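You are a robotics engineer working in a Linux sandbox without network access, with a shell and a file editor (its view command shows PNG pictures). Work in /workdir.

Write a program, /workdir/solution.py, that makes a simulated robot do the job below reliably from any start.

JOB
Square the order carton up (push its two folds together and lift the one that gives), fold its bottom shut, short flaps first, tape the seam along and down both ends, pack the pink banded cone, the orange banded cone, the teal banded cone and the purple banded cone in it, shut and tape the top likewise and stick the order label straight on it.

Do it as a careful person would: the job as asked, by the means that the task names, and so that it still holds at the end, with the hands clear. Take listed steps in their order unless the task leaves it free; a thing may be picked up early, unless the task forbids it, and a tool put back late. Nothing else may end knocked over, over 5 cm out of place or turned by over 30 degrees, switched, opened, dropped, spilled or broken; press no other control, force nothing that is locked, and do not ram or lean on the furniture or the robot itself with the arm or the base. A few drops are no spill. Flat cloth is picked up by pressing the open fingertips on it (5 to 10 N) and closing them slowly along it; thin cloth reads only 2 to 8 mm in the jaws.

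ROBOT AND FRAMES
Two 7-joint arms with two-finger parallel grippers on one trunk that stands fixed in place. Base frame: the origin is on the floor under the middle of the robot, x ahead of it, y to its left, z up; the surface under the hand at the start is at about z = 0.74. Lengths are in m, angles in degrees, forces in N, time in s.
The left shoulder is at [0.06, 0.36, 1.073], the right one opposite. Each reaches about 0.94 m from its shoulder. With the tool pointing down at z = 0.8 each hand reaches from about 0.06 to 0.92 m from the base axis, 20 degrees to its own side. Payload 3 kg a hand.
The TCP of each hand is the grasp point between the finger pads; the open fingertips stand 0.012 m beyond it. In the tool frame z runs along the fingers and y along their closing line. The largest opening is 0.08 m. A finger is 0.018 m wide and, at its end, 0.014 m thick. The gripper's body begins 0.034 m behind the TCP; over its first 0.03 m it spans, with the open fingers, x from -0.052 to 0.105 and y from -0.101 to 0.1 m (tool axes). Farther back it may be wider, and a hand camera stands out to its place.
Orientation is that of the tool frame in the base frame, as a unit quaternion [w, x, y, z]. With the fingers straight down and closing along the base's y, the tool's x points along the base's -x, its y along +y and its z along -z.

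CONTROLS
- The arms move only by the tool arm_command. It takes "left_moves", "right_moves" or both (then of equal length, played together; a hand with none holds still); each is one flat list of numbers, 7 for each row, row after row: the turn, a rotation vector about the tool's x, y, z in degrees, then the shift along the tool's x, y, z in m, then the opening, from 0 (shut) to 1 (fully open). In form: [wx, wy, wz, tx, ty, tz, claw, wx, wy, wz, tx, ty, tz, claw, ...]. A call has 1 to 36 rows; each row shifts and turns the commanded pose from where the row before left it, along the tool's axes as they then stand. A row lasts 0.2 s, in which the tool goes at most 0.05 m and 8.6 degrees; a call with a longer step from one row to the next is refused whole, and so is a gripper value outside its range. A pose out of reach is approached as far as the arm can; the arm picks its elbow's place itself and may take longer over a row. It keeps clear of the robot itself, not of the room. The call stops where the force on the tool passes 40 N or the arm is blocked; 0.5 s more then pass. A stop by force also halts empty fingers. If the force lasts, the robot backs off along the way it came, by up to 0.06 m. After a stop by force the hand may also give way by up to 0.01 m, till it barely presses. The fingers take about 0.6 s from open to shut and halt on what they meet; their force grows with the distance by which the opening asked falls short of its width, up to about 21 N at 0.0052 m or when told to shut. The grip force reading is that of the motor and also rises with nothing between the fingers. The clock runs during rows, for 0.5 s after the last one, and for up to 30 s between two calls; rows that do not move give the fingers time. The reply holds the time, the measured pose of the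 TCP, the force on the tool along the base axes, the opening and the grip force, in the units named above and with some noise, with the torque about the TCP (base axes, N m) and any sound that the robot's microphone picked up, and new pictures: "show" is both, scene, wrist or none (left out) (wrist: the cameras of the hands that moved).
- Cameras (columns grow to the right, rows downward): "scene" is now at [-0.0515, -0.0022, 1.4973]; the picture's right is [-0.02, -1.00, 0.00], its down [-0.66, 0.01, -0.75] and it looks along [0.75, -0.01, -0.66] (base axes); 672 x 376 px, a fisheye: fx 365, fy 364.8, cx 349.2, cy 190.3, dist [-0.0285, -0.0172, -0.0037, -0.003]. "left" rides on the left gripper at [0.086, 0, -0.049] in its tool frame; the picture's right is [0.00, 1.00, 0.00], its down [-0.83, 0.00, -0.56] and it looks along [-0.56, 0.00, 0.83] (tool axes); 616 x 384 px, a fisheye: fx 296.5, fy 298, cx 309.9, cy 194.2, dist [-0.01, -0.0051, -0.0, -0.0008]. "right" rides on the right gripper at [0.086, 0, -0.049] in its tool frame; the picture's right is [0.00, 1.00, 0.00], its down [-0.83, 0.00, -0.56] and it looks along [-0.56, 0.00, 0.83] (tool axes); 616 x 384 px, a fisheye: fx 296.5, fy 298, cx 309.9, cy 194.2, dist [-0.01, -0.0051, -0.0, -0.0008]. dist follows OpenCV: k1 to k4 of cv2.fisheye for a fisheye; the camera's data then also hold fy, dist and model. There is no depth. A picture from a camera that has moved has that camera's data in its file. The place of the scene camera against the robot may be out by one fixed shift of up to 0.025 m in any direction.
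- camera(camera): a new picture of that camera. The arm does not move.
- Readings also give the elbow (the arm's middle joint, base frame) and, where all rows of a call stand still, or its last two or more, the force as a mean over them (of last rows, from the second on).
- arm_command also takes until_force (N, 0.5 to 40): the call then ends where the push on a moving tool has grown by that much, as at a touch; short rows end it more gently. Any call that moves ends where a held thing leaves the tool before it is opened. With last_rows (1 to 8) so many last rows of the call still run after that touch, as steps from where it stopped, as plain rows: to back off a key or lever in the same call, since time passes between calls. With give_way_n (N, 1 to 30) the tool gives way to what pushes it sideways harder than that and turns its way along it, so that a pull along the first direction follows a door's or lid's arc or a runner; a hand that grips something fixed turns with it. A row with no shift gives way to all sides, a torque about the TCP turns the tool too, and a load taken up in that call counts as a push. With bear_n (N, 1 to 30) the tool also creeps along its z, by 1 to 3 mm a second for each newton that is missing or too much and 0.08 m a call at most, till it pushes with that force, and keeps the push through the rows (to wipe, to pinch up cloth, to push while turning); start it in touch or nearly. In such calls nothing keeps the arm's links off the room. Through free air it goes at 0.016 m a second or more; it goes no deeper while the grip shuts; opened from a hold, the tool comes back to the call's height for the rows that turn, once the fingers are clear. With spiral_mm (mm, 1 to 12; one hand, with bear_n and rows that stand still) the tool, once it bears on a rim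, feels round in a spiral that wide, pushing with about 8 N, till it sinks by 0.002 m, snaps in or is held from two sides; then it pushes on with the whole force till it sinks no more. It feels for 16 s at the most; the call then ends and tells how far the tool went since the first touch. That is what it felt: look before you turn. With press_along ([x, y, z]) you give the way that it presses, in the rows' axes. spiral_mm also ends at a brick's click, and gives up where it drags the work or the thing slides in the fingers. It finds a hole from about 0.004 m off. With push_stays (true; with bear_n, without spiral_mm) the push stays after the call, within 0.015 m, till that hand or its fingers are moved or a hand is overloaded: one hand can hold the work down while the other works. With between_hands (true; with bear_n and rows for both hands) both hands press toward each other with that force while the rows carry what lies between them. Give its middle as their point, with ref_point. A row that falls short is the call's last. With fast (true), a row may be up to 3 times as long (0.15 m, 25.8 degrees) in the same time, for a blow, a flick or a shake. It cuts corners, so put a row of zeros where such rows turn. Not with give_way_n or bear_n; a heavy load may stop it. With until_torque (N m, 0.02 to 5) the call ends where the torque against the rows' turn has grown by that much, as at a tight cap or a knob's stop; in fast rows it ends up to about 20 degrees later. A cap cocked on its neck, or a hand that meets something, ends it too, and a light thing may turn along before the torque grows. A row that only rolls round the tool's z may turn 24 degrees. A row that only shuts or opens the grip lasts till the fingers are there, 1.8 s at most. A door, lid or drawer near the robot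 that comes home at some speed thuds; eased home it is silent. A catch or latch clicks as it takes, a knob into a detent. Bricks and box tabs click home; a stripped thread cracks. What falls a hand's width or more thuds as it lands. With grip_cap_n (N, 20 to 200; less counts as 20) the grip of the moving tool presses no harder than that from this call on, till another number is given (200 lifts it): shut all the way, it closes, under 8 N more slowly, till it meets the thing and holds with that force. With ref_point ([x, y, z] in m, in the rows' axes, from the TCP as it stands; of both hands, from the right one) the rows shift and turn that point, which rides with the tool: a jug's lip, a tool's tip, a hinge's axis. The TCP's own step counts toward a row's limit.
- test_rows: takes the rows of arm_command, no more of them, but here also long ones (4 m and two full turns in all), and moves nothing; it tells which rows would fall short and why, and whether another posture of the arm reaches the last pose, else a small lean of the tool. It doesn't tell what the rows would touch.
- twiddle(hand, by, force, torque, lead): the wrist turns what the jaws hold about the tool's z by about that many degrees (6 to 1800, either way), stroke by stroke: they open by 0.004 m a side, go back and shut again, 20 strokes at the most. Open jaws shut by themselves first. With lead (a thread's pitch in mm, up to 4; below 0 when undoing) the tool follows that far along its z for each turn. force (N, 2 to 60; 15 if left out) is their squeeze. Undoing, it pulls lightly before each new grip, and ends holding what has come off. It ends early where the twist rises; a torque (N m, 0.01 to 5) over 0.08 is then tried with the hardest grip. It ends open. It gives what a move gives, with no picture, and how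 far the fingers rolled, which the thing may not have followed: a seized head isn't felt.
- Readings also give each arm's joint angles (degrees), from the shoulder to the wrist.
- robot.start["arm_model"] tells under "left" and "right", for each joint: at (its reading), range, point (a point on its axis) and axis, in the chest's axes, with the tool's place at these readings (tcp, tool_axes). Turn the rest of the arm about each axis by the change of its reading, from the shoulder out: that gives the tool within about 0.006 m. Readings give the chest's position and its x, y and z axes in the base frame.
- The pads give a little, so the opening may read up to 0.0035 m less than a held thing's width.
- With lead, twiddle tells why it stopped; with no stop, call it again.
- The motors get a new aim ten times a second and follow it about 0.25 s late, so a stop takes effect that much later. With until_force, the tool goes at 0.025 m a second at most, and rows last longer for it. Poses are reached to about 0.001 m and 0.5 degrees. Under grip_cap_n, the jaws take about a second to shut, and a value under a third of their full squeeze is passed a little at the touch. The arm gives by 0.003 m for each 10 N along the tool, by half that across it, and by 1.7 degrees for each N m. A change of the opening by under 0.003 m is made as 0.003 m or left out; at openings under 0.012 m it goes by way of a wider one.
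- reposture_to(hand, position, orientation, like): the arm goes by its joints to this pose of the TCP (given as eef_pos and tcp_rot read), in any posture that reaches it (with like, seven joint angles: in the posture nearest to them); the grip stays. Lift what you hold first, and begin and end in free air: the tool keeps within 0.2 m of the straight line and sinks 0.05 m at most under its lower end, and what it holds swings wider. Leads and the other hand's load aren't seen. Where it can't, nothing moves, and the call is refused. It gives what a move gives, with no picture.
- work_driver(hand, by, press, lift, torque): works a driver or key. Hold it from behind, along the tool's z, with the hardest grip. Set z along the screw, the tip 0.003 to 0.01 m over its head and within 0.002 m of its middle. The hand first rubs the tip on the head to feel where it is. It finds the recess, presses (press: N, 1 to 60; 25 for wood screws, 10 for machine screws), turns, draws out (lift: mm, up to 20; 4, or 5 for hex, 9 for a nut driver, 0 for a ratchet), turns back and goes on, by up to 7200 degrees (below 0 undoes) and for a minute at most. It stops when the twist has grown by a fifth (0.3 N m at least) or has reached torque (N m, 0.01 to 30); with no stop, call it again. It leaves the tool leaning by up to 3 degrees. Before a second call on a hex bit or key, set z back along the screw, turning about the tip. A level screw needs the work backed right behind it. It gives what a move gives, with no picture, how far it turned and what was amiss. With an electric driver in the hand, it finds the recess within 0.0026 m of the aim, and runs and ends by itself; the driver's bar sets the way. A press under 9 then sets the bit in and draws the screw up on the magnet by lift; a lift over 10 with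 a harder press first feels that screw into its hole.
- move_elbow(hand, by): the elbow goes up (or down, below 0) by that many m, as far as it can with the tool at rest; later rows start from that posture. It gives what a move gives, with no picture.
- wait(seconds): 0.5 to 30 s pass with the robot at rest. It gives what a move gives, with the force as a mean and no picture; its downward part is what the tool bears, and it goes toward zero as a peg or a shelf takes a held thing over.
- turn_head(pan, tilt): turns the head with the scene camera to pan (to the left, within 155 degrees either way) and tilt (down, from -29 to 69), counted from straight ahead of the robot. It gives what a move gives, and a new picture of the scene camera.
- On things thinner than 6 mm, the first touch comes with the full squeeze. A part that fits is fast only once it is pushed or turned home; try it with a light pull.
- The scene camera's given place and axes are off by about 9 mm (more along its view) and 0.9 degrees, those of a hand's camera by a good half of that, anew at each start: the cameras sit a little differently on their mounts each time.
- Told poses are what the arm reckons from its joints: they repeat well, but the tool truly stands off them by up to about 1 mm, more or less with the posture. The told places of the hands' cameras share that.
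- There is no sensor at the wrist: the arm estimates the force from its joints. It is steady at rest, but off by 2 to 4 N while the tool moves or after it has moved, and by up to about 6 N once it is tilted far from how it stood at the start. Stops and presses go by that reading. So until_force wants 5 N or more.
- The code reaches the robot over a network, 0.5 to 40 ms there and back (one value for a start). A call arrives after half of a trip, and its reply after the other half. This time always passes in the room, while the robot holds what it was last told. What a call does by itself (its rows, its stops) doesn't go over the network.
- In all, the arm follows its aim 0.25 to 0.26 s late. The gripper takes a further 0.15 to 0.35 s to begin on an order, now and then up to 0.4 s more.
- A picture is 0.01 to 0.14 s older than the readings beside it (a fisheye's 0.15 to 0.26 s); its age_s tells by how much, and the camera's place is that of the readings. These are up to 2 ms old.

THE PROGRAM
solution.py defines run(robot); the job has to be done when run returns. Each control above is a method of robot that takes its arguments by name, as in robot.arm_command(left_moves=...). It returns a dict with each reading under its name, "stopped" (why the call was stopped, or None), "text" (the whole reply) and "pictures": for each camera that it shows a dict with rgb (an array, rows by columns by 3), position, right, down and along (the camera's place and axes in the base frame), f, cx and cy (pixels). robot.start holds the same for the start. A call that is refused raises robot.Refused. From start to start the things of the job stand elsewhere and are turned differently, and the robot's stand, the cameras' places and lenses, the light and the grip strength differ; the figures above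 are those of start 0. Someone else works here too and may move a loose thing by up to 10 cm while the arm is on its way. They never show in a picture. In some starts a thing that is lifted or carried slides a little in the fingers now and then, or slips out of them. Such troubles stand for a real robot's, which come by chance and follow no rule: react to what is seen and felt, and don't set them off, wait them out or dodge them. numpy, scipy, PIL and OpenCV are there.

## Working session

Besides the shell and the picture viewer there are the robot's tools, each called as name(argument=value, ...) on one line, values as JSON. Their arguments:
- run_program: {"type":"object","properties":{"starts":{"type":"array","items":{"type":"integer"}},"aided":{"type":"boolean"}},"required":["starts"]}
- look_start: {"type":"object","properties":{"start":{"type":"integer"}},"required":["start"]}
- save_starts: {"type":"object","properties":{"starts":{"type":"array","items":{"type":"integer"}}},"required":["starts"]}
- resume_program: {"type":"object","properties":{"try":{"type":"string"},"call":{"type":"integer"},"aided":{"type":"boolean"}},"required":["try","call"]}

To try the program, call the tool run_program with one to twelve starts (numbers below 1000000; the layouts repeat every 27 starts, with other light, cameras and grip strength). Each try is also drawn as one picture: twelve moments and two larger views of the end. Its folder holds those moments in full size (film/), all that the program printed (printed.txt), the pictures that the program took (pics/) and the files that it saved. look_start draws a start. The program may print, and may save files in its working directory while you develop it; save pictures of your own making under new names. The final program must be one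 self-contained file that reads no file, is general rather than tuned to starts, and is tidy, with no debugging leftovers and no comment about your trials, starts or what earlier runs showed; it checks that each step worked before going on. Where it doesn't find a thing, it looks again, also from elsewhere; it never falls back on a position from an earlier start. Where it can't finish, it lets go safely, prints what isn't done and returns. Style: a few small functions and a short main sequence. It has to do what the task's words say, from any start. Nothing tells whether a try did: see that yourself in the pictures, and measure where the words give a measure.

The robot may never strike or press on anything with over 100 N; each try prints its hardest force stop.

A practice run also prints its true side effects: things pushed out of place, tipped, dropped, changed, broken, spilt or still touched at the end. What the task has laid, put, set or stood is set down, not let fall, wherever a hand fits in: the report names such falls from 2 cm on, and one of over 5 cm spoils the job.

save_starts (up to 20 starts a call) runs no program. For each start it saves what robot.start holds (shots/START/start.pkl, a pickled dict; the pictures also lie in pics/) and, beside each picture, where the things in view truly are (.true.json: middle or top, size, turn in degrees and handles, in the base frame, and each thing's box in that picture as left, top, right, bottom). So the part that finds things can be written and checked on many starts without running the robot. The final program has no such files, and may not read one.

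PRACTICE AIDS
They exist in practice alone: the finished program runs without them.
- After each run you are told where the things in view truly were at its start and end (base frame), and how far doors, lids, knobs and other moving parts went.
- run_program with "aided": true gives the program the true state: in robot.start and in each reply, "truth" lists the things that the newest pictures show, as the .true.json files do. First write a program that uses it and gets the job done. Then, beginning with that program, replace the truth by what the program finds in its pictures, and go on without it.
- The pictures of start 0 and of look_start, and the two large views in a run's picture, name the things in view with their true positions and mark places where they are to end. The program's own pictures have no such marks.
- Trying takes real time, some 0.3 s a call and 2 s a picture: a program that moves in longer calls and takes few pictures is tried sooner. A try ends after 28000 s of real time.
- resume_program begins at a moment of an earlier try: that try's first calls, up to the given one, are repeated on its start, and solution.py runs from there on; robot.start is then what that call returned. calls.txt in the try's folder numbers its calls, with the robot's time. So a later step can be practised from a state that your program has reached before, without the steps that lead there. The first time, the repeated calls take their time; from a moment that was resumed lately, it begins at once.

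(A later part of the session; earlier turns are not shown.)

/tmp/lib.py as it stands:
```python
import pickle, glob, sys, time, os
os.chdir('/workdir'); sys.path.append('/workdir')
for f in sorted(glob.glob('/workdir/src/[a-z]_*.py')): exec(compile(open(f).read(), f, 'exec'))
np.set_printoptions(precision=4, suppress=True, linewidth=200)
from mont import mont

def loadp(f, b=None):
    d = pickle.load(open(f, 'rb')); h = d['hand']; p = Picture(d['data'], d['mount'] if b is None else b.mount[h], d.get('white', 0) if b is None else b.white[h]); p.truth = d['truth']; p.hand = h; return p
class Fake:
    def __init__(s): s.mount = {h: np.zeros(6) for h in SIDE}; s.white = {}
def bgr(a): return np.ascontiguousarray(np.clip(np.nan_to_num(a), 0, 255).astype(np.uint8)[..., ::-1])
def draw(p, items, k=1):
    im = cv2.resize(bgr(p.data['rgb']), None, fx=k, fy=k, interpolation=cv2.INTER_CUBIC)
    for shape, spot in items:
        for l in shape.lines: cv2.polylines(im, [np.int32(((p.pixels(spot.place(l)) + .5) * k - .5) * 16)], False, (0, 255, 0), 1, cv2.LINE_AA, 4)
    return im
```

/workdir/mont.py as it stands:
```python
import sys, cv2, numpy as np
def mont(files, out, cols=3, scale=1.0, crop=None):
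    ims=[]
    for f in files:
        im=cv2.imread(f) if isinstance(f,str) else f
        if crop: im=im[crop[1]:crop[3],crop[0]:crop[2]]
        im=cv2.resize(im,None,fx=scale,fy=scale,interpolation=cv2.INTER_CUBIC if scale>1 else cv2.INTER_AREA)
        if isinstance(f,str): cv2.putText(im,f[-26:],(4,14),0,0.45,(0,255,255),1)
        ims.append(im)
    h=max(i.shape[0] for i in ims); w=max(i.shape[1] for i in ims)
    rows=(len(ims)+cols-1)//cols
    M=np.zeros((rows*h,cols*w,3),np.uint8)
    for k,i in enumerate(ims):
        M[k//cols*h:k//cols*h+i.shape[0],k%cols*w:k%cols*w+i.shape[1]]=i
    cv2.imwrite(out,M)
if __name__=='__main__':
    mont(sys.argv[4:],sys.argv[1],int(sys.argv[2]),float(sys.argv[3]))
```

```bash
cd /workdir; sed -n 38,100p src/c_room.py; cat /tmp/show.py | head -50; ls
```

```text
        """Takes pictures of the whole table, from three sides with each hand; the first ones also calibrate the cameras."""
        bot, views, shots = self.bot, {}, []
        for hand, side in SIDE.items():
            eyes = [((0.43, 0.25, 1.27), (0.64, 0.22), X), ((0.55, 0.42, 1.2), (0.58, 0.15), -Y * side),
                    ((0.5, 0.12, 1.16), (0.62, 0.32), X * 0.6 + Y * side * 0.8)]
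            views[hand] = [view_pose((vec(*eye) + shift) * [1, side, 1], (vec(*target, TABLE) + shift) * [1, side, 1], down)
                           for eye, target, down in (eyes if side > 0 else [eyes[0], eyes[2], eyes[1]])]
        bot.fly(views, claw=1)
        for poses in zip(*views.values()):
            bot.move(dict(zip(views, poses)))
            shots += [(hand, bot.picture(hand).data) for hand in SIDE]
        if not self.spots:
            calibrate(bot, shots)
        self.pictures = [Picture(data, bot.mount[hand], bot.white[hand]) for hand, data in shots]

    def find_all(self):
        for shift in (vec(0, 0, 0), vec(0.08, 0.1, 0), vec(-0.04, 0.05, 0.03)):
            self.survey(shift)
            fits = {name: locate(self.pictures, *search) for name, search in SEARCH.items() if name not in self.spots}
            self.spots.update({name: fit.spot for name, fit in fits.items() if clear_fit(fit)})
            if len(self.spots) == len(SEARCH):
                return
        raise Failed("not found: " + ", ".join(set(SEARCH) - set(self.spots)))

    def search(self, name, turn):
        """Looks all over the table for a thing that was lost, and takes the likeliest spot."""
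        self.survey(0 * Z)
        self.spots[name] = locate(self.pictures, SEARCH[name][0], (0.6, -0.05, 0), (0.35, 0.7, turn)).spot
        return self.spots[name]

    def overhead(self, spot, height):
        """Two pictures of a spot from above with the right hand."""
        views = [view_pose(spot.at(z=height) + Y * aside, spot.at() - Y * 0.03, -Y) for aside in (-0.05, 0.05)]
        self.bot.fly({"right": views})
        pictures = [self.bot.picture("right")]
        self.bot.move({"right": views[1]})
        return pictures + [self.bot.picture("right")]

    def look(self, name, shape, angles=(90, 90), hands=SIDE, reach=0.13):
        """Finds a thing anew about where it should be, from other sides too if it isn't plain to see."""
        guess, pictures = self.spots[name], []
        for back, aside in ((0.08, 0.22), (0.0, 0.3), (0.18, 0.16)):
            self.bot.fly({hand: view_pose(vec(guess.x - back, np.clip(guess.y + aside * SIDE[hand], -0.55, 0.55), 1.25),
                                          vec(guess.x + 0.06, guess.y, 0.85), X) for hand in hands})
            pictures += [self.bot.picture(hand) for hand in hands]
            fit = len(pictures) > 1 and locate(pictures, shape, guess, (reach, reach, 40), angles)
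            if fit and clear_fit(fit):
                self.spots[name], self.pictures, self.angle = fit.spot, pictures, fit.angle
                return fit
        raise Failed("the " + name + " is not to be seen as it should be")

    def approach(self, name, hand, hover):
        """Takes the hand to hover(spot) over a thing and follows it till it is seen to stay there."""
        shape = SEARCH[name][0]
        for _ in range(5):
            spot = self.spots[name]
            self.bot.move({hand: hover(spot)})
            fit = locate([self.bot.picture(hand)], shape, spot, (0.12, 0.12, 0 if name in CONES else 30))
            if not clear_fit(fit):
                self.look(name, shape, hands=[hand], reach=0.25)
                self.bot.fly({hand: hover(self.spots[name])})
                continue
            self.spots[name] = fit.spot
# usage: show.py run fitnumber [scale]  -> v/a.png
exec(open('/tmp/lib.py').read())
run=glob.glob('runs/%s*'%sys.argv[1])[0]; k=float(os.environ.get('K',1.3)); ims=[]
for n in sys.argv[2:]:
    f='%s/f%03d.pkl'%(run,int(n)); F=pickle.load(open(f,'rb')) if os.path.exists(f) else dict(pics=[int(n)],lines=[])
    for m in F['pics'][-2:]:
        p=loadp(glob.glob('%s/p%03d_*'%(run,m))[0]); im=cv2.resize(bgr(p.data['rgb']),None,fx=k,fy=k,interpolation=cv2.INTER_CUBIC)
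        for l in F['lines']: cv2.polylines(im,[np.int32(((p.pixels(l)+.5)*k-.5)*16)],False,(0,255,0),1,cv2.LINE_AA,4)
        ims.append(im[:int(320*k)])
if len(ims)%2 and len(ims)>1: ims.append(0*ims[0])
cv2.imwrite('v/a.png',np.vstack([np.hstack(ims[i:i+2]) for i in range(0,len(ims),2)]))
__pycache__
cam.py
dev
last.sh
mk.sh
mont.py
pics
runs
shots
solution.py
src
start0
tab.py
truth0.pkl
v
```

```bash
cd /workdir; cat src/b_see.py
```

```text
# ---------------------------------------------------------------- pictures

HUES = {"pink": (14, 11, 0.3), "orange": (-34, 11, 0.5), "teal": (182, 35, 0.15), "purple": (48, 24, 0.14),
        "red": (-7, 11, 0.4), "tape": (-60, 12, 0.55), "card": (-62, 9, 0.3), "wood": (-46, 9, 0.15)}
WOOD = vec(4.88, 4.67, 4.44)     # log of the table's colour in neutral light
FINGER_ROW = 292                 # the fingers hide what is below this row of a hand's picture


def blur(image, width):
    return cv2.GaussianBlur(np.asarray(image, np.float32), (0, 0), width)


def level_grid(z, step, xs=(0.25, 1.0), ys=(-0.75, 0.7)):
    x, y = np.meshgrid(np.arange(*xs, step), np.arange(*ys, step), indexing="ij")
    return np.stack([x, y, np.full_like(x, z)], -1)


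class Picture:
    """A fisheye picture; mount is the camera's true turn and shift from its told place, white its colour cast."""

    def __init__(self, data, mount, white):
        self.data, self.layers = data, {}
        self.colour = (np.log(np.asarray(data["rgb"], np.float32) + 4) - white).astype(np.float32)
        axes = np.array([data["right"], data["down"], data["along"]], float).T
        self.eye = np.array(data["position"]) + axes @ mount[3:]
        self.axes = axes @ Rotation.from_rotvec(mount[:3]).as_matrix()

    def pixels(self, points):
        seen = ((np.asarray(points) - self.eye) @ self.axes).astype(np.float32)
        radius = np.hypot(seen[..., :1], seen[..., 1:2]) + 1e-9
        angle = np.minimum(np.arctan2(radius, seen[..., 2:]), 1.5)
        stretch = np.polyval(np.float32([*self.data["dist"][::-1], 1]), angle * angle)
        focal, centre = np.float32([[self.data["f"], self.data["fy"]], [self.data["cx"], self.data["cy"]]])
        return centre + focal * seen[..., :2] * (angle * stretch / radius)

    @staticmethod
    def read(image, pixels):
        """The image's values at the pixels; nan where it shows nothing of the room."""
        flat = np.resize(pixels, (pixels.size // 2000 + 1, 1000, 2))
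        values = cv2.remap(image[:FINGER_ROW], flat, None, cv2.INTER_LINEAR, borderValue=[np.nan] * 4)
        return values.reshape(flat.size // 2, -1)[:pixels.size // 2].reshape(pixels.shape[:-1] + image.shape[2:])

    def sample(self, points, name=None):
        return self.read(self.colour if name is None else self.mask(name), self.pixels(points))

    def mask(self, name):
        if name not in self.layers:
            red, green, blue = cv2.split(blur(self.colour, 0.8))
            depth, hue = cv2.cartToPolar(red - green, blue - green, angleInDegrees=True)
            if name in HUES:
                middle, width, least = HUES[name]
                mask = (np.abs((hue - middle + 180) % 360 - 180) < width) & (depth > least)
            else:
                mask = (depth < 0.2) & (green > WOOD[1] + 0.25 if name == "white" else green < WOOD[1] + 0.25)
            self.layers[name] = blur(mask, 0.8)
        return self.layers[name]

    def contrast(self, lines, width):
        """How strong an edge lies along each line (points on the last axis but one), from 0 to 1."""
        if width not in self.layers:
            image = np.dstack([self.colour, 0.4 * self.mask("card")])
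            self.layers[width] = [slope * width for slope in np.gradient(blur(image, width), axis=(1, 0))]
        pixels = self.pixels(lines)
        along, middles = np.diff(pixels, axis=-2), (pixels[..., 1:, :] + pixels[..., :-1, :]) / 2
        along /= np.linalg.norm(along, axis=-1, keepdims=True) + 1e-6
        rightward, downward = (self.read(slope, middles) for slope in self.layers[width])
        strength = np.linalg.norm((rightward * along[..., 1:] - downward * along[..., :1]).mean(-2), axis=-1)
        return strength / (strength + 0.1)


def grain(picture, grid, width):
    """The table's grain on the grid, how it changes with the camera's mount, and where it is seen."""
    rays, grey = grid - picture.eye, np.nan_to_num(picture.sample(grid).mean(-1))
    wood = (-rays[..., 2] > 0.6 * np.linalg.norm(rays, axis=-1)) & (np.abs(grey - WOOD.mean()) < 0.55)
    wood &= blur(np.nan_to_num(picture.sample(grid, "wood")), 1) > 0.5
    wood = ndimage.binary_erosion(wood, iterations=3)
    fine = [blur(grey * wood, w) / (blur(wood, w) + 1e-6) for w in (width, 3 * width)]
    slope = np.stack(np.gradient(fine[0] - fine[1], grid[1, 0, 0] - grid[0, 0, 0]), -1)
    pull = np.dstack([slope, -(slope * rays[..., :2]).sum(-1) / rays[..., 2]])
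    change = -np.dstack([np.cross(rays, pull) @ picture.axes, pull @ picture.axes])
    return fine[0] - fine[1], change, wood & (blur(wood, 1.5 * width) > 0.9)


def calibrate(bot, shots):
    """Finds the hand cameras' colour casts and true mounts from the table in the shots (hand, camera's data)."""
    hands, prior = list(SIDE), np.tile([1 / 0.008] * 3 + [1 / 0.005] * 3, 2) ** 2
    for hand in hands:
        table = level_grid(TABLE, 0.01, (0.45, 0.8), (-0.7, 0.5))
        colours = [Picture(data, np.zeros(6), 0).sample(table) for owner, data in shots if owner == hand]
        bot.white[hand] = np.nanmedian(colours, (0, 1, 2)) - WOOD
    for step, width in [(0.006, 1.5)] * 4 + [(0.004, 1.0)] * 5 + [(0.003, 0.8)] * 5:
        grid = level_grid(TABLE, step)
        maps = [(hands.index(hand), *grain(Picture(data, bot.mount[hand], bot.white[hand]), grid, width))
                for hand, data in shots]
        mounts = np.concatenate([bot.mount[hand] for hand in hands])
        normal, side = np.diag(prior), -prior * mounts
        for (a, fine_a, change_a, seen_a), (b, fine_b, change_b, seen_b) in combinations(maps, 2):
            both = seen_a & seen_b
            error, jacobian = (fine_a - fine_b)[both], np.zeros((both.sum(), 12))
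            jacobian[:, 6 * a:6 * a + 6] += change_a[both]
            jacobian[:, 6 * b:6 * b + 6] -= change_b[both]
            weight = 0.02 / (0.012 ** 2 + error ** 2)
            normal, side = normal + jacobian.T * weight @ jacobian, side - jacobian.T @ (weight * error)
        bot.mount.update(zip(hands, (mounts + 1.6 * np.linalg.solve(normal, side)).reshape(2, 6)))


# ---------------------------------------------------------------- shapes

FLAP, LEAFLET_SLOPE = 0.075, 0.51
UPRIGHT, INVERTED = 0.123, 0.197               # height of the upper flaps' hinges, either way up
Shape = namedtuple("Shape", "patches lines")   # points of each colour, and edges, in a thing's own frame
Fit = namedtuple("Fit", "spot angle cover sharpness")


def anneal(score, low, high, count):
    """The best (x, y, yaw, angle) between low and high by score(tries, size), where size shrinks from 1."""
    random = np.random.default_rng(1)
    tries = random.uniform(low, high, (count, 4))
    for size in 0.72 ** np.arange(13):
        best = tries[np.argsort(-score(tries, size))[:int(4 + 50 * size)]]
        steps = random.normal(size=(420, 4)) * [0.012, 0.012, 8, 12] * size
        tries = np.vstack([best, np.clip(np.resize(best, steps.shape) + steps, low, high)])
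        tries[-80:, 3] = random.uniform(low[3], high[3], 80)
    return best[0]


def spread_out(points, tries):
    """Points of a thing's own frame at each of the tries."""
    turns = Rotation.from_euler("z", -tries[:, 2:3], degrees=True).as_matrix()
    return (points @ turns + np.insert(tries[:, None, :2], 2, TABLE, -1)).astype(np.float32)


def match(pictures, shapes, tries, width):
    """Score, colour cover and edge sharpness of tries of a shape that is given at the angles 0, 90 and 180."""
    along, across = cos(tries[:, 3]), sin(tries[:, 3])
    weights = np.column_stack([1 + along - across, 2 * across, 1 - along - across]) / 2

    def placed(parts):
        points = (weights @ np.reshape(parts, (3, -1))).reshape(len(tries), -1, 3)
        return spread_out(points, tries).reshape((len(tries),) + np.shape(parts)[1:])

    def tally(values, even):
        seen = (~np.isnan(values)).sum((0, 2))
        return np.nansum(values - even, (0, 2)) / values.shape[2], np.nansum(values, (0, 2)) / np.maximum(seen, 1)

    patches = {name: placed([shape.patches[name] for shape in shapes]) for name in shapes[0].patches}
    score, cover = np.mean([tally(np.array([picture.sample(points, name) for picture in pictures]), 0.25)
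                            for name, points in patches.items()], 0)
    if not width:
        return score, cover, 0 * cover
    lines = placed([shape.lines for shape in shapes])
    edge, sharpness = tally(np.array([picture.contrast(lines, width) for picture in pictures]), 0.2)
    return score * min(1, width ** 2 / 4) + 2 * edge, cover, sharpness


def locate(pictures, shape, guess, spread, angles=(0, 0)):
    """Where shape(angle) best fits the pictures, within spread (x, y, yaw) of the guess."""
    shapes, guess = [shape(angle) for angle in (0, 90, 180)], vec(*guess[:3])

    def search(reach, coarse):
        def score(tries, size):
            size *= coarse
            by_colour = size == 1 and all(spread[:2])
            return match(pictures, shapes, tries, 0 if by_colour else 4 if size > 0.3 else 2 if size > 0.1 else 1)[0]

        low, high = vec(*guess - reach, angles[0]), vec(*guess + reach, angles[1])
        return anneal(score, low, high, int(np.clip(np.prod((high - low) / [0.02, 0.02, 20, 30] + 1), 1500, 9000)))

    found = np.array([search(spread, 1), search(np.minimum(spread, (0.015, 0.015, 5)), 0.2)])
    _, cover, sharpness, *best = max(np.column_stack([*match(pictures, shapes, found, 1), found]).tolist())
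    return Fit(Spot(*best[:3]), best[3], cover, sharpness)


def outline(*corners, piece=0.04):
    """A run of straight edges, cut into lines of four points."""
    lines = []
    for a, b in zip(corners, corners[1:]):
        knots = np.linspace(a, b, max(1, round(np.linalg.norm(np.subtract(a, b)) / piece)) + 1)
        lines += [np.linspace(p, q, 4) for p, q in zip(knots, knots[1:])]
    return lines


def ring(centre, radius, count=8):
    angles = np.arange(count)[:, None] * 360 / count
    return centre + radius * (X * cos(angles) + Y * sin(angles))


def circle(centre, radius):
    points = ring(centre, radius, 18)
    return [np.roll(points, -n, 0)[:4] for n in range(0, 18, 3)]


def lattice(xs, ys, z):
    return [vec(x, y, z) for x in xs for y in ys]


def rectangle(xs, ys, z):
    return outline(*[vec(xs[i], ys[j], z) for i, j in ((0, 0), (1, 0), (1, 1), (0, 1), (0, 0))])


def cone_shape(colour):
    yarn = np.vstack([ring(Z * 0.084, 0.013), ring(Z * 0.07, 0.014), ring(Z * 0.008, 0.018)])
    return lambda _: Shape({colour: yarn}, circle(Z * 0.085, 0.0165) + circle(Z * 0.095, 0.004))


def fallen_shape(colour):
    """A cone on its side, from its middle, with the tip toward s."""
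    def arc(s, most=60):
        radius = 0.0192 - 0.097 * s
        return [vec(s, radius * sin(angle), 0.018 - 0.087 * s + radius * cos(angle)) for angle in np.linspace(-most, most, 4)]

    sides = [line for end in (0, 3) for line in outline(arc(-0.038, 90)[end], arc(0.036, 90)[end], piece=0.025)]
    yarn = [point for s in (-0.034, -0.02, 0.017, 0.031) for point in arc(s)]
    return lambda _: Shape({colour: yarn, "white": arc(-0.001, 40)}, sides + [arc(-0.0115), arc(0.0085)])


def gun_shape(_):
    """The tape gun on its side, from the middle of its roller."""
    hub = vec(-0.105, 0.0588, 0.055)
    return Shape({"red": [*ring(hub, 0.028), *lattice(np.linspace(-0.27, -0.18, 4), (0.027, 0.039), 0.04)]},
                 circle(hub, 0.038) + circle(hub, 0.0535) + rectangle((-0.292, -0.166), (0.022, 0.044), 0.042))


def label_shape(_):
    """The label on its feeder."""
    white = lattice((-0.05, -0.038, 0, 0.025, 0.05), (-0.032, 0.032), 0.075)
    slate = lattice((-0.015, 0.02, 0.05), (-0.049, 0.049), 0.075) + lattice([0.07], (-0.04, 0, 0.04), 0.075)
    return Shape({"white": white, "slate": slate}, rectangle((-0.057, 0.057), (-0.038, 0.038), 0.075))


def leaflet_shape(_):
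    """The standing leaflet's face, from the middle of its foot."""
    def face(t, height):
        return vec(LEAFLET_SLOPE * height, t, height)
    white = [face(t, 0.006) for t in np.linspace(-0.2, 0.2, 9)] + [face(t, h) for t in (-0.2, 0.2) for h in (0.05, 0.1, 0.15)]
    table = lattice([-0.012], np.linspace(-0.2, 0.2, 9), 0) + lattice([0], (-0.225, 0.225), 0)
    return Shape({"white": white, "wood": table},
                 outline(face(-0.21, 0.2), face(-0.21, 0), face(0.21, 0), face(0.21, 0.2)))


def table_shape(_):
    """The table's front edge."""
    return Shape({"wood": lattice((0.01, 0.03, 0.06), np.linspace(-0.7, 0.45, 12), 0)},
                 outline(-0.7 * Y, 0.45 * Y, piece=0.06))


def lying_shape(angle):
    """The carton on its long wall, opened by that angle, from the middle of its flat outline."""
    left = vec(0, 0.182, 0.003)
    ridge = left + 0.152 * (Z * sin(angle) - Y * cos(angle)) + Z * 0.004
    right = ridge - Y * 0.212
    card = [a + (b - a) * k + X * s for a, b in ((left, ridge), (ridge, right)) for k in (0.08, 0.5, 0.92)
            for s in (-0.125, -0.04, 0.04, 0.125)]
    rim = [corner + X * s for s, corners in ((0.135, (left, ridge, right)), (-0.135, (right, ridge, left))) for corner in corners]
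    return Shape({"card": card}, outline(*rim, rim[0]))


def corners(angle, height, out=0.0):
    """The corners of the standing carton whose walls meet at that angle."""
    across = X * cos(angle) + Y * sin(angle)
    return [X * (0.107 + out) * s + across * (0.077 + out) * t + Z * height for s, t in ((1, 1), (-1, 1), (-1, -1), (1, -1))]


def walls(angle, height):
    """The standing carton's upright folds and its foot."""
    foot = corners(angle, 0, 0.001)
    card = [corner + Z * z for corner in corners(angle, 0, -0.015) for z in (0.02, height / 2, height - 0.02)]
    posts = [line for corner in foot for line in outline(corner, corner + Z * height, piece=0.06)]
    return Shape({"card": card}, outline(*foot, foot[0], piece=0.07) + posts)


def tube_shape(top):
    """The carton on end with its flaps straight up, its walls meeting at the angle."""
    def shape(angle):
        a, b, c, d = corners(angle, top + FLAP)
        card, lines = walls(angle, top)
        for start, end, lower in ((a, b, 0), (b, c, 0.004), (c, d, 0), (d, a, 0.004)):
            lines = lines + outline(start * 0.98 + end * 0.02 - Z * lower, end * 0.98 + start * 0.02 - Z * lower, piece=0.1)
        return Shape(card, lines)
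    return shape


def flaps_shape(top, out):
    """The squared carton with its short (out is X) or long (out is Y) upper flaps folded inward by the angle."""
    def shape(angle):
        (card, lines), rim = walls(90, top), corners(90, top + 0.001, 0.001)
        lines = lines + outline(*rim, rim[0], piece=0.07)
        for way in (out, -out):
            hinge = way * [0.107, 0.077, 0] + Z * (top - 0.004 * abs(way[0]))
            along, flap = np.cross(Z, way) * [0.104, 0.073, 0], FLAP * (Z * cos(angle) - way * sin(angle))
            lines = lines + outline(hinge + along + flap, hinge - along + flap, piece=0.025)
        return Shape(card, lines)
    return shape


def shut_shape(top):
    """The carton with its upper flaps shut."""
    card, lines = walls(90, top)
    rim = corners(90, top + 0.001, 0.001)
    return lambda _: Shape(card, lines + outline(*rim, rim[0]))


def stuck_shape(_):
    """The label on the carton's top."""
    white = lattice((-0.05, -0.038, 0, 0.025, 0.05), (-0.032, 0.032), UPRIGHT + 0.003)
    return Shape({"white": white}, rectangle((-0.057, 0.057), (-0.038, 0.038), UPRIGHT + 0.003))
```

```bash
cd /workdir; ls runs/094_start1012 | head -80 | tr '\n' ' '; K=1.2 python3 /tmp/show.py 094_start1012 69 2>&1 | tail -3
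```

```text
calls.txt f007.pkl f008.pkl f009.pkl f010.pkl f012.pkl f014.pkl f016.pkl f018.pkl f020.pkl f022.pkl f024.pkl f026.pkl f028.pkl f030.pkl f032.pkl f034.pkl f035.pkl f036.pkl f037.pkl f041.pkl f045.pkl f047.pkl f049.pkl f050.pkl f053.pkl f056.pkl f059.pkl f063.pkl f065.pkl f067.pkl f069.pkl f071.pkl f073.pkl f075.pkl f077.pkl f079.pkl f081.pkl film film.png log.txt p001_find_all.survey_left.pkl p002_find_all.survey_right.pkl p003_find_all.survey_left.pkl p004_find_all.survey_right.pkl p005_find_all.survey_left.pkl p006_find_all.survey_right.pkl p007_pick_cone.approach_right.pkl p008_pick_cone.approach_right.pkl p009_pick_cone.approach_right.pkl p010_pick_cone.approach_right.pkl p011_slide_flat.look_left.pkl p012_slide_flat.look_right.pkl p013_slide_flat.look_left.pkl p014_slide_flat.look_right.pkl p015_open_out.look_left.pkl p016_open_out.look_right.pkl p017_square_up.look_left.pkl p018_square_up.look_right.pkl p019_square_up.look_left.pkl p020_square_up.look_right.pkl p021_flap_angle.look_left.pkl p022_flap_angle.look_right.pkl p023_flap_angle.look_left.pkl p024_flap_angle.look_right.pkl p025_bring.look_left.pkl p026_bring.look_right.pkl p027_bring.look_left.pkl p028_bring.look_right.pkl p029_flap_angle.look_left.pkl p030_flap_angle.look_right.pkl p031_flap_angle.look_left.pkl p032_flap_angle.look_right.pkl p033_flap_angle.look_left.pkl p034_flap_angle.look_left.pkl p035_take_gun.approach_left.pkl p036_take_gun.approach_left.pkl p037_take_gun.approach_left.pkl p038_gun_slip.gun_slip_left.pkl p039_gun_slip.gun_slip_left.pkl 
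```

View /workdir/v/a.png

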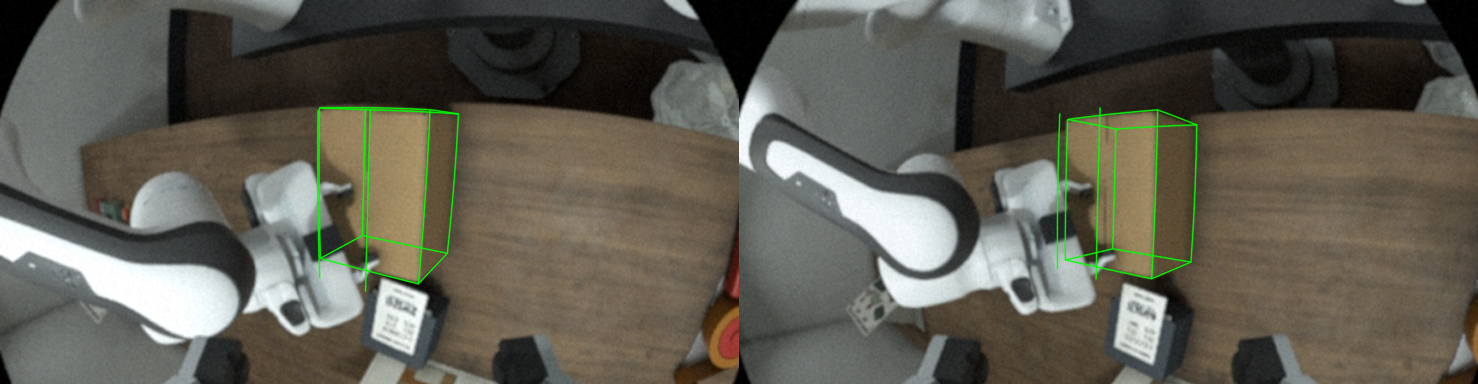

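```bash
cd /workdir; cat /tmp/lib.py; cat src/dbg.py; ls runs | tail -40 | tr '\n' ' '
```

```text
import pickle, glob, sys, time, os
os.chdir('/workdir'); sys.path.append('/workdir')
for f in sorted(glob.glob('/workdir/src/[a-z]_*.py')): exec(compile(open(f).read(), f, 'exec'))
np.set_printoptions(precision=4, suppress=True, linewidth=200)
from mont import mont

def loadp(f, b=None):
    d = pickle.load(open(f, 'rb')); h = d['hand']; p = Picture(d['data'], d['mount'] if b is None else b.mount[h], d.get('white', 0) if b is None else b.white[h]); p.truth = d['truth']; p.hand = h; return p
class Fake:
    def __init__(s): s.mount = {h: np.zeros(6) for h in SIDE}; s.white = {}
def bgr(a): return np.ascontiguousarray(np.clip(np.nan_to_num(a), 0, 255).astype(np.uint8)[..., ::-1])
def draw(p, items, k=1):
    im = cv2.resize(bgr(p.data['rgb']), None, fx=k, fy=k, interpolation=cv2.INTER_CUBIC)
    for shape, spot in items:
        for l in shape.lines: cv2.polylines(im, [np.int32(((p.pixels(spot.place(l)) + .5) * k - .5) * 16)], False, (0, 255, 0), 1, cv2.LINE_AA, 4)
    return im

# ---- debugging
import pickle, sys, time, os, traceback
np.set_printoptions(precision=4, suppress=True, linewidth=220)
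TRUTH = {}; SEEN = {}; LOG = open('log.txt', 'w'); NPIC = [0]; NCALL = [0]
def log(*a): print(*a, file=LOG, flush=True)
def where(k=2):
    f = sys._getframe(k); names = []
    while f and f.f_code.co_name != 'run':
        if f.f_code.co_name not in ('call', 'dcall', 'move', 'shift', 'dmove', '<lambda>', '<listcomp>', '<dictcomp>', 'dev_run', 'dlocate', 'dplan', 'grip', '<genexpr>'): names.append(f.f_code.co_name)
        f = f.f_back
    return '/'.join(names[::-1][-2:])
_move, _call, _picture, _locate, _plan = Bot.move, Bot.call, Bot.picture, locate, Room.plan
fmt = lambda s: '%.0f,%.0f,%.1f' % (s[0] * 1000, s[1] * 1000, s[2])
def note(rep):
    for t in rep.get('truth') or []:
        if isinstance(t, dict): TRUTH[t['name']] = t
def dcall(self, control, **a):
    NCALL[0] += 1
    try: r = _call(self, control, **a)
    except Exception as e: log('REFUSED', where(), control, str(e)[:150]); raise
    for l in self.reply['text'].split('\n'):
        if 'out of reach' in l: log('  SHORT', where(), l[:6], l[l.find('row'):][:110])
    if control == 'reposture_to' and (self.reply['stopped'] or np.abs(np.subtract(a['like'], self.reply[a['hand'] + '_joint angles'])).max() > 25):
        log('  swing', a['hand'], np.round(a['like']), 'got', np.round(self.reply[a['hand'] + '_joint angles']), self.reply['stopped'] or '')
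    return r
def dmove(self, paths, *a, **k):
    r = _move(self, paths, *a, **k); rep = self.reply; w = where(); s = '[%d %.0f] %s' % (NCALL[0], rep['clock'], w); bad = not r
    for h, path in paths.items():
        q, Q = path[-1] if isinstance(path, list) else path; p, R = self.pose(h)
        ang = np.degrees(np.linalg.norm(Rotation.from_matrix(R.T @ Q).as_rotvec()))
        s += ' | %s %s e%s a%.0f F%s o%.0f' % (h[0], ','.join('%.0f' % v for v in p * 1000), ','.join('%.0f' % v for v in (p - q) * 1000), ang, ','.join('%.0f' % v for v in self.force(h)), self.opening(h) * 1000)
        if ('run_tape' in w or 'roll' in w) and h == 'left': s += ' T%.2f O%.1f' % (vec(*rep['left_torque']) @ R[:, 2], self.opening(h) * 1000)
        if ang > 4 or np.linalg.norm(p - q) > .015: s += ' !q' + ','.join('%.0f' % v for v in rep[h + '_joint angles']); bad = True
    heard = [l[:60] for l in rep['text'].split('\n') if l.startswith('heard')]
    if bad or heard or not ('fly' in w or 'clear' in w.split('/')[-1:] or 'survey' in w): log(s.replace('-0,', '0,').replace('-0 ', '0 '), ('STOP ' + rep['stopped'][:70]) if rep['stopped'] else '', *heard)
    return r
def dpicture(self, hand):
    self.call('wait', seconds=0.5); NCALL[0] += 1
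    rep = self.robot.camera(camera=hand); data = rep['pictures'][hand]; TRUTH.clear(); note(rep); NPIC[0] += 1
    for n, t in TRUTH.items():
        if n in ('order label', 'label feeder', 'red tape gun') or 'banded cone' in n:
            v = vec(*t['centre'], t.get('yaw', 0) / 1000 * ('cone' not in n), t.get('tilt', 0) / 1000) * 1000
            if n in SEEN and np.abs(v - SEEN[n]).max() > 4 and not (n == 'red tape gun' and self.opening('left') < .03): log('  MOVED', where(), n, np.round(SEEN[n]), np.round(v))
            if not (n == 'red tape gun' and self.opening('left') < .03): SEEN[n] = v
    pickle.dump(dict(data=data, mount=self.mount[hand], white=self.white[hand], truth=dict(TRUTH), hand=hand), open('p%03d_%s_%s.pkl' % (NPIC[0], where().replace('/', '.'), hand), 'wb'))
    p = Picture(data, self.mount[hand], self.white[hand]); p.truth = dict(TRUTH); p.n = NPIC[0]; return p
def true_carton(T):
    P = {k: np.array(t['centre'] if 'wall' in n else t['pivot']) for k in ('left', 'right', 'front', 'back') for n, t in T.items() if n.startswith('order carton ' + k) and ('flap' in n or 'centre' in t)}
    A = [unit(t['axis']) for n, t in T.items() if 'flap' in n and n.split()[2] in ('front', 'back')]
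    C = [(P[a] + P[b]) / 2 for a, b in (('left', 'right'), ('front', 'back')) if a in P and b in P]
    return fmt([*C[-1][:2], (np.degrees(np.arctan2(A[0][1], A[0][0])) + 60) % 180 - 60]) if C and A else '?'
def dlocate(pictures, shape, guess, spread, angles=(0, 0)):
    f = _locate(pictures, shape, guess, spread, angles); T = {}
    for p in pictures: T.update(getattr(p, 'truth', {}))
    w = where(); c = 'carton' if any('card' == k for k in shape(0).patches) else ''
    log('  fit', w, [getattr(p, 'n', 0) for p in pictures if hasattr(p, 'n')], *shape(0).patches, fmt(f.spot), 'a%.0f c%.2f s%.2f' % f[1:], 'guess', fmt(guess), *(['true', true_carton(T), ' '.join('%s=%.0f' % (''.join(x[0] for x in n[13:].split()), t['now']) for n, t in sorted(T.items()) if 'now' in t and abs(t['now']) > 1.5)] if c and T else []))
    if hasattr(pictures[0], 'n'): pickle.dump(dict(pics=[p.n for p in pictures], lines=[f.spot.place(l) for l in shape(f.angle).lines], fit=(tuple(f.spot), *f[1:]), guess=tuple(guess), spread=spread, angles=angles, shape=(shape.__qualname__.split('.')[0], {k: c.cell_contents for k, c in zip(shape.__code__.co_freevars, shape.__closure__ or ()) if k in ('top', 'out')})), open('f%03d.pkl' % pictures[-1].n, 'wb'))
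    return f
def dplan(self, *a):
    s, c = _plan(self, *a); log('  plan', where(), fmt(s), 'cost %.2f here %.2f' % (c(s), c(self.spots['carton']))); return s, c
Bot.move, Bot.call, Bot.picture, locate, Room.plan = dmove, dcall, dpicture, dlocate, dplan
_slip = gun_slip
def gun_slip(bot):
    r = _slip(bot); log('  slip %.1f mm %.1f deg grip %.1f' % (r['slide'] * 1000, r['droop'], bot.reply['left_finger_force'])); return r
_taped = taped
def taped(room, pictures, points):
    r = _taped(room, pictures, points); P = room.spots['carton'].place(points + Y * .006)
    log('  taped', where(), [p.n for p in pictures], r, ''.join('%d' % min(9, v * 10) for v in np.nan_to_num([p.sample(P, 'tape') for p in pictures]).max(0)))
    pickle.dump((pictures[0].n, tuple(room.spots['carton']), points), open('tape%03d.pkl' % pictures[0].n, 'wb')); return r
_attempts = attempts; ONCE = []
def attempts(what, count=3):
    for k in _attempts(what, count):
        if k > ('could not be slid' in what or 'would not stay' in what or 'brought' in what): log('AGAIN', what)
        if k and any(w in what for w in ONCE): raise Failed('debug stop')
        yield k
def dev_run(robot, steps, resume=None):
    """steps: list of (name, fn(room)); resume: (run folder, step name)"""
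    if resume:
        st = pickle.load(open('/workdir/runs/%s/st_%s.pkl' % resume, 'rb')); start = dict(robot.start)
        robot.start.update({k: v for k, v in pickle.load(open('/workdir/shots/0/start.pkl', 'rb')).items() if k not in start})
    bot = Bot(robot); room = Room(bot)
    if resume:
        bot.aim, bot.claw, bot.mount, bot.white, NCALL[0], NPIC[0] = st['bot']; room.spots = {k: Spot(*v) for k, v in st['spots'].items()}; room.__dict__.update(st['more'])
        steps = steps[[n for n, _ in steps].index(resume[1]):]
    for name, fn in steps:
        pickle.dump(dict(bot=(bot.aim, bot.claw, bot.mount, bot.white, NCALL[0], NPIC[0]), spots={k: tuple(v) for k, v in room.spots.items()}, more={k: v for k, v in room.__dict__.items() if k in ('angle',)}), open('st_%s.pkl' % name, 'wb'))
        log('=====', name, 'after call', NCALL[0])
        try: fn(room)
        except Exception as e: log(traceback.format_exc()[-500:]); print('FAILED', name, repr(e)[:100]); return
087_start172 087_start177 087_start202 088_start189 088_start190 088_start191 088_start192 088_start193 088_start194 088_start195 088_start197 088_start198 088_start203 089_start205 089_start206 089_start208 089_start216 089_start218 089_start224 090_start209 090_start210 090_start211 090_start213 090_start214 090_start215 090_start231 090_start235 091_start231 092_start231 093_start231 094_start1000 094_start1002 094_start1006 094_start1009 094_start1010 094_start1011 094_start1012 094_start1013 094_start1017 094_start1022 
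```

```bash
cd /workdir; cat src/e_steps.py
```

```text
# ---------------------------------------------------------------- the steps

BENCH = Spot(0.56, 0.06, 10)     # where both arms work best on the carton, if there is room


def must(condition, what):
    if not condition:
        raise Failed(what)


def attempts(what, count=3):
    """Tries to be left by a return or break once the step has worked."""
    yield from range(count)
    raise Failed(what)


def pick_cone(room, colour, height, choices, goal):
    """Takes a cone by its yarn, with the choice of the tool's axes that suits best, and lifts it."""
    bot, start = room.bot, room.spots[colour]
    axes = min(choices, key=lambda axes: room.tightness((start.at(z=height), axes), colour))
    bot.fly({"right": [(start.at(z=0.19), axes), (start.at(z=height), axes), (goal.at(z=0.2), axes)]}, claw=0.85)
    spot = room.approach(colour, "right", lambda spot: (spot.at(z=0.14), axes))
    if not spot.near(start, 0.03, 180):
        return pick_cone(room, colour, height, choices, goal)
    lift_cone(bot, (spot.at(z=height), axes))
    return axes


def lift_cone(bot, pose):
    if not (bot.move({"right": pose}, until_force=7) and 0.025 < bot.grip("right", 0) < 0.045
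            and bot.shift({"right": Z * 0.115}) and bot.opening("right") > 0.025):
        bot.grip("right", 0.85)
        raise Failed("the cone could not be taken")


def put_cone(bot, pose, height, back=None):
    """Carries the held cone at that height over its place, lowers it there and lets it settle between the open jaws.

    If something is in the way there, it goes to the pose back instead."""
    over = raised(pose, height)
    up = raised(bot.aim["right"], over[0][2] - bot.aim["right"][0][2])
    bot.move({"right": [up, over]})
    must(bot.opening("right") > 0.025, "the cone was lost on the way")
    if bot.move({"right": raised(pose, 0.047)}):
        bot.move({"right": raised(pose, -0.001)}, until_force=6)
    if back and np.linalg.norm(bot.pose("right")[0] - pose[0]) > 0.045:
        return put_cone(bot, back, height)
    held = bot.opening("right") > 0.025
    bot.grip("right", 0.6)
    bot.grip("right", 0.8)
    bot.shift({"right": Z * height})
    must(held, "the cone was lost on the way")


def free_places(room):
    """Bare places on the table's right end, apart from each other."""
    grid, places = level_grid(TABLE, 0.01, (room.spots["edge"].x, 0.85), (-0.8, -0.3)), []
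    bare = np.nan_to_num([picture.sample(grid, "wood") for picture in room.pictures]).max(0)
    free = (ndimage.distance_transform_edt(np.pad(blur(bare, 1) > 0.5, 1))[1:-1, 1:-1] > 5) & (grid[..., 1] < -0.46)
    for point in sorted(grid[free], key=lambda point: np.linalg.norm((point[:2] - (0.52, -0.47)) * (1, 1.5))):
        others = places + [room.spots[colour] for colour in CONES if colour in room.spots]
        if not any(other.near(Spot(*point[:2]), 0.105, 180) for other in others):
            places.append(Spot(*point[:2]))
    return places


def recover_cone(room, colour):
    """Finds a cone that was lost. If it lies on its side, takes it from above and stands it up on a free place."""
    bot = room.bot
    for attempt in attempts("the %s cone could not be stood up again" % colour, 4):
        spot = room.search(colour, 0)
        lying, _, cover, _ = locate(room.overhead(spot, 0.38), fallen_shape(colour), spot, (0.08, 0.08, 180))
        if cover < 0.75:
            return
        choices = [fallen_poses(*way) for way in product((70, 82), (0, -25, 25))]
        hold, upright = min(choices, key=lambda poses: room.tightness(lying.pose(poses[0]), colour))
        ends = [place.shifted(turn=turn) for place in free_places(room)[:6] for turn in (75, 55, 95)]
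        end = min(ends, key=lambda end: sum(room.tightness(end.shifted(s).pose(upright), colour) for s in (-0.03, 0, 0.03)))
        with suppress(Failed):
            bot.fly(lying.paths({"right": [raised(hold, 0.2), hold]}), claw=0.85)
            bot.move({"right": lying.pose(raised(hold, 0.09))})
            lift_cone(bot, lying.pose(raised(hold, 0.004 * attempt)))
            bot.fly(end.paths({"right": [raised(upright, 0.2), upright]}))
            put_cone(bot, end.pose(upright), 0.14)
            room.spots[colour] = end._replace(yaw=0)
            return


def cone_attempts(room, colour, what):
    """Tries at a step with a cone, which is looked for anew after each one that fails."""
    for attempt in attempts("the %s cone could not be %s" % (colour, what), 5):
        if attempt:
            recover_cone(room, colour)
        yield attempt


def clear_bench(room):
    """Stands the cones aside, out of the way of the work on the carton."""
    choices = [rot(Z, turn) @ frame(-Z, -X) for turn in (0, 30, -30, 60, -60, 90, -90)]
    choices += [rot(Z, turn) @ slanted(X, 62, -X) for turn in (25, 0, 50)] + [slanted(-X, 68, -X)]
    places, colours = free_places(room), [colour for colour in CONES if room.spots[colour].y > -0.46]
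    must(len(places) >= len(colours), "there is no room to stand the cones aside")
    for colour, place in zip(sorted(colours, key=lambda colour: room.spots[colour].x + room.spots[colour].y), places):
        for _ in cone_attempts(room, colour, "stood aside"):
            with suppress(Failed):
                axes = pick_cone(room, colour, 0.075, choices, place)
                put_cone(room.bot, (place.at(z=0.075), axes), 0.12)
                room.spots[colour] = place
                break


def slide_flat(room):
    """Slides the flat carton, under both hands' fingertips, to where its folds can be reached."""
    bot = room.bot
    for attempt in attempts("the flat carton could not be slid into the open", 6):
        spot = room.look("carton", SEARCH["carton"][0]).spot
        goal, cost = room.plan(OPENING, spot)
        if cost(spot) < cost(goal) + 0.15 + 0.05 * attempt ** 2:
            return
        way = room.route(np.vstack([FLAT, lattice([-0.05], (-0.15, 0.15), -0.05)]), spot, goal)
        bot.fly(joined(spot.paths(drag_paths(0.1)), goal.paths(drag_paths(0))), claw=0)
        if bot.move(spot.paths(drag_paths(0)), step=0.03) and all(bot.press({hand: -Z}, 8, 2500, 0.02) for hand in SIDE):
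            pressed = {hand: [(spot.local(bot.aim[hand][0]), path[0][1])] for hand, path in drag_paths(0).items()}
            bot.move(joined(*[place.paths(pressed) for place in way]), step=0.012, turn=3)
            room.spots["carton"] = goal


def open_out(room):
    """Pushes the flat carton's folds together and lifts the right one, easing the push as the carton opens."""
    bot, angle = room.bot, 2
    for attempt in attempts("the carton would not open", 5):
        if angle < 8:
            slide_flat(room)
        spot = room.spots["carton"]
        ready, touch = spot.paths(fold_paths(angle, 0.01)), spot.paths(fold_paths(angle, 0))
        bot.fly(joined(above(ready, 0.12), ready, spot.paths(fold_paths(85, 0))), claw=1)
        bot.move(above(ready, 0.008), step=0.03)
        if bot.move(ready, step=0.001) and bot.move(touch, step=0.004) and \
                bot.press({"left": -spot.t, "right": spot.t}, np.interp(angle, (4, 15), (28 + 2 * attempt, 12)), 2900, 0.03):
            pressed = (bot.aim["right"][0] - touch["right"][0][0]) @ spot.t
            arc = [spot.paths(fold_paths(a, np.interp(a - angle, (6, 23), (-pressed, -0.007))))
                   for a in angle + (86 - angle) * np.linspace(0, 1, 25) ** 1.5]
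            if bot.move(joined(*arc[:9]), step=0.002) and bot.move(joined(*arc[9:]), step=0.005):
                bot.move({"right": spot.paths(fold_paths(55, 0.012))["right"]}, step=0.008)
        bot.shift({hand: (spot.t * side + Z) * 0.02 for hand, side in SIDE.items()}, step=0.006)
        angle = room.look("carton", lying_shape, (2, 60)).angle
        if angle > 19:
            return


def swing_up(room, goal):
    """Takes the opened carton by a bottom flap and stands it at the goal; False if it wasn't held all the way."""
    bot, spot, angle = room.bot, room.spots["carton"], room.angle
    hand = "right" if spot.yaw < 40 * spot.y else "left"
    path = [spot.pose(pose) for pose in pinch_path(angle, SIDE[hand])]
    swing = [spot.pose(pose) for pose in stand_path(angle, SIDE[hand])]
    hanging = spot.shifted(-0.04 + 0.076 * sin(angle), 0.076 - 0.076 * cos(angle), 90)
    hold = hanging.local(swing[-1][0]) - Z * 0.015, rot(Z, -hanging.yaw) @ swing[-1][1]
    way = room.route(footprint(corners(angle, 0)), hanging, goal)
    bot.fly({hand: path + swing[::3] + [place.pose(hold) for place in way[::3]]}, claw=0.6)
    if not (bot.move({hand: path}, until_force=10) and 0.0015 < bot.grip(hand, 0) < 0.016):
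        bot.move({hand: path[::-1]}, claw=0.6)
        return False
    bot.move({hand: swing}, step=0.03)
    if bot.opening(hand) > 0.0015:
        bot.move({hand: [place.pose(raised(hold, 0.025)) for place in way]}, step=0.03, turn=5)
    held = bot.opening(hand) > 0.0015
    if held:
        bot.move({hand: goal.pose(raised(hold, -0.002))}, until_force=6)
    bot.grip(hand, 0.5)
    bot.shift({hand: Z * 0.06})
    return held


def stand_up(room):
    """Stands the opened carton bottom up where it is to be squared."""
    wish = room.plan(sealing(INVERTED), BENCH)[0]
    place = room.plan(squaring(), Spot(wish.x, wish.y, -25))[0]
    for _ in attempts("the opened carton could not be stood up"):
        goal = place.shifted(turn=SQUARING_TURN + 90 - diagonal(room.angle)[1])
        if not swing_up(room, goal):
            with suppress(Failed):
                room.look("carton", lying_shape, (10, 60), reach=0.2)
                continue
        room.spots["carton"] = goal
        return


def square_up(room):
    """Presses the standing carton's first folds together, past square, till it stays square by itself."""
    bot = room.bot
    for _ in attempts("the carton would not stay square", 5):
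        spot, angle = room.look("carton", tube_shape(INVERTED), (20, 120))[:2]
        if angle > 83:
            return
        start = spot.shifted(turn=diagonal(angle)[1] - 90)
        end = room.plan(squaring(), Spot(start.x, start.y, -25))[0]
        ready = pair(raised(corner_pose(angle, 0.04), 0.14), corner_pose(angle, 0.04))
        bot.fly(joined(start.paths(ready), end.paths(pair(corner_pose(125)))), claw=0)
        bot.move(start.paths(ready))
        bot.move(start.paths(pair(corner_pose(angle, 0.005))), step=0.015)
        bot.move(start.paths(pair(corner_pose(70))), step=0.005)
        bot.move(start.paths(pair(corner_pose(120))), step=0.008)
        bot.move(joined(*[place.paths(pair(corner_pose(120))) for place in between(start, end, 4)]), step=0.02, turn=4)
        bot.move(end.paths(pair(corner_pose(130))), step=0.005)
        bot.press({"left": -end.t, "right": end.t}, 10, 2900, 0.025)
        bot.move(end.paths(pair(corner_pose(80, 0.01), corner_pose(80, 0.04))), step=0.01)
        room.spots["carton"] = end.shifted(turn=90 - diagonal(90)[1])


def take_between(room, hold, way):
    """Clasps the carton by hold(gap) and takes it along the way; False if it could not be clasped."""
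    bot, spot = room.bot, room.spots["carton"]
    ready = spot.paths(joined(above(hold(0.04), 0.2), hold(0.022)))
    bot.fly(joined(ready, {hand: path[::3] for hand, path in way.items()}), claw=1)
    clasped = bot.move(ready) and bot.move(spot.paths(hold(-0.009)), step=0.005) and \
        (bot.lag("left") - bot.lag("right")) @ spot.t > 0.008
    if clasped:
        bot.move(way, step=0.02, turn=6)
    return clasped


def unclasp(room):
    apart = unit((room.bot.aim["left"][0] - room.bot.aim["right"][0]) * [1, 1, 0])
    room.bot.shift({hand: 0.03 * side * apart for hand, side in SIDE.items()}, step=0.006)


def flip(room, goal):
    """Lifts the carton between both hands, turns it over and sets it down at the goal; False if it could not be clasped."""
    spot, height = room.spots["carton"], 0.117
    way = [place.paths(clasp(height + 0.1, -0.009, 15 * n - 180)) for n, place in enumerate([spot] + between(spot, goal, 12))]
    way.append(goal.paths(clasp(INVERTED - height + 0.025, -0.009)))
    clasped = take_between(room, lambda gap: clasp(height, gap, -180), joined(*way))
    if clasped:
        room.bot.move(goal.paths(clasp(INVERTED - height - 0.003, -0.009)), until_force=7)
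        room.spots["carton"] = goal
    unclasp(room)
    return clasped


def shove(room, goal, top):
    """Slides the shut carton to the goal between both hands."""
    way = [place.paths(high_clasp(top, -0.008)) for place in room.route(BOX, room.spots["carton"], goal)]
    if take_between(room, lambda gap: high_clasp(top, gap), joined(*way)):
        room.spots["carton"] = goal
    unclasp(room)


def carry(room, goal, top):
    """Takes the open carton by a long flap and sets it down at the goal."""
    bot, spot = room.bot, room.spots["carton"]
    hold, way = (vec(0, -0.077, top + 0.057), frame(-Z, -X)), room.route(BOX, spot, goal)
    bot.fly({"right": [spot.pose(raised(hold, 0.07)), goal.pose(hold)]}, claw=0.7)
    if bot.move({"right": spot.pose(hold)}, until_force=7) and 0.0015 < bot.grip("right", 0) < 0.007:
        bot.move({"right": [place.pose(raised(hold, 0.02)) for place in [spot] + way]}, step=0.02, turn=4)
        bot.move({"right": goal.pose(hold)}, until_force=6)
        room.spots["carton"] = goal
    bot.grip("right", 0.5)


def bring(room, need, top, shut):
    """Finds the carton and, unless it stands well enough, takes it to the nearest place where the need is met."""
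    for attempt in attempts("the carton could not be brought to a good place", 5):
        spot = room.look("carton", shut_shape(top) if shut else flaps_shape(top, Y), (-15, 25)).spot
        goal, cost = room.plan(need, spot)
        if cost(spot) < max(0.35, cost(goal) + 0.15 + 0.05 * attempt ** 2):
            return spot
        (shove if shut else carry)(room, goal, top)
```

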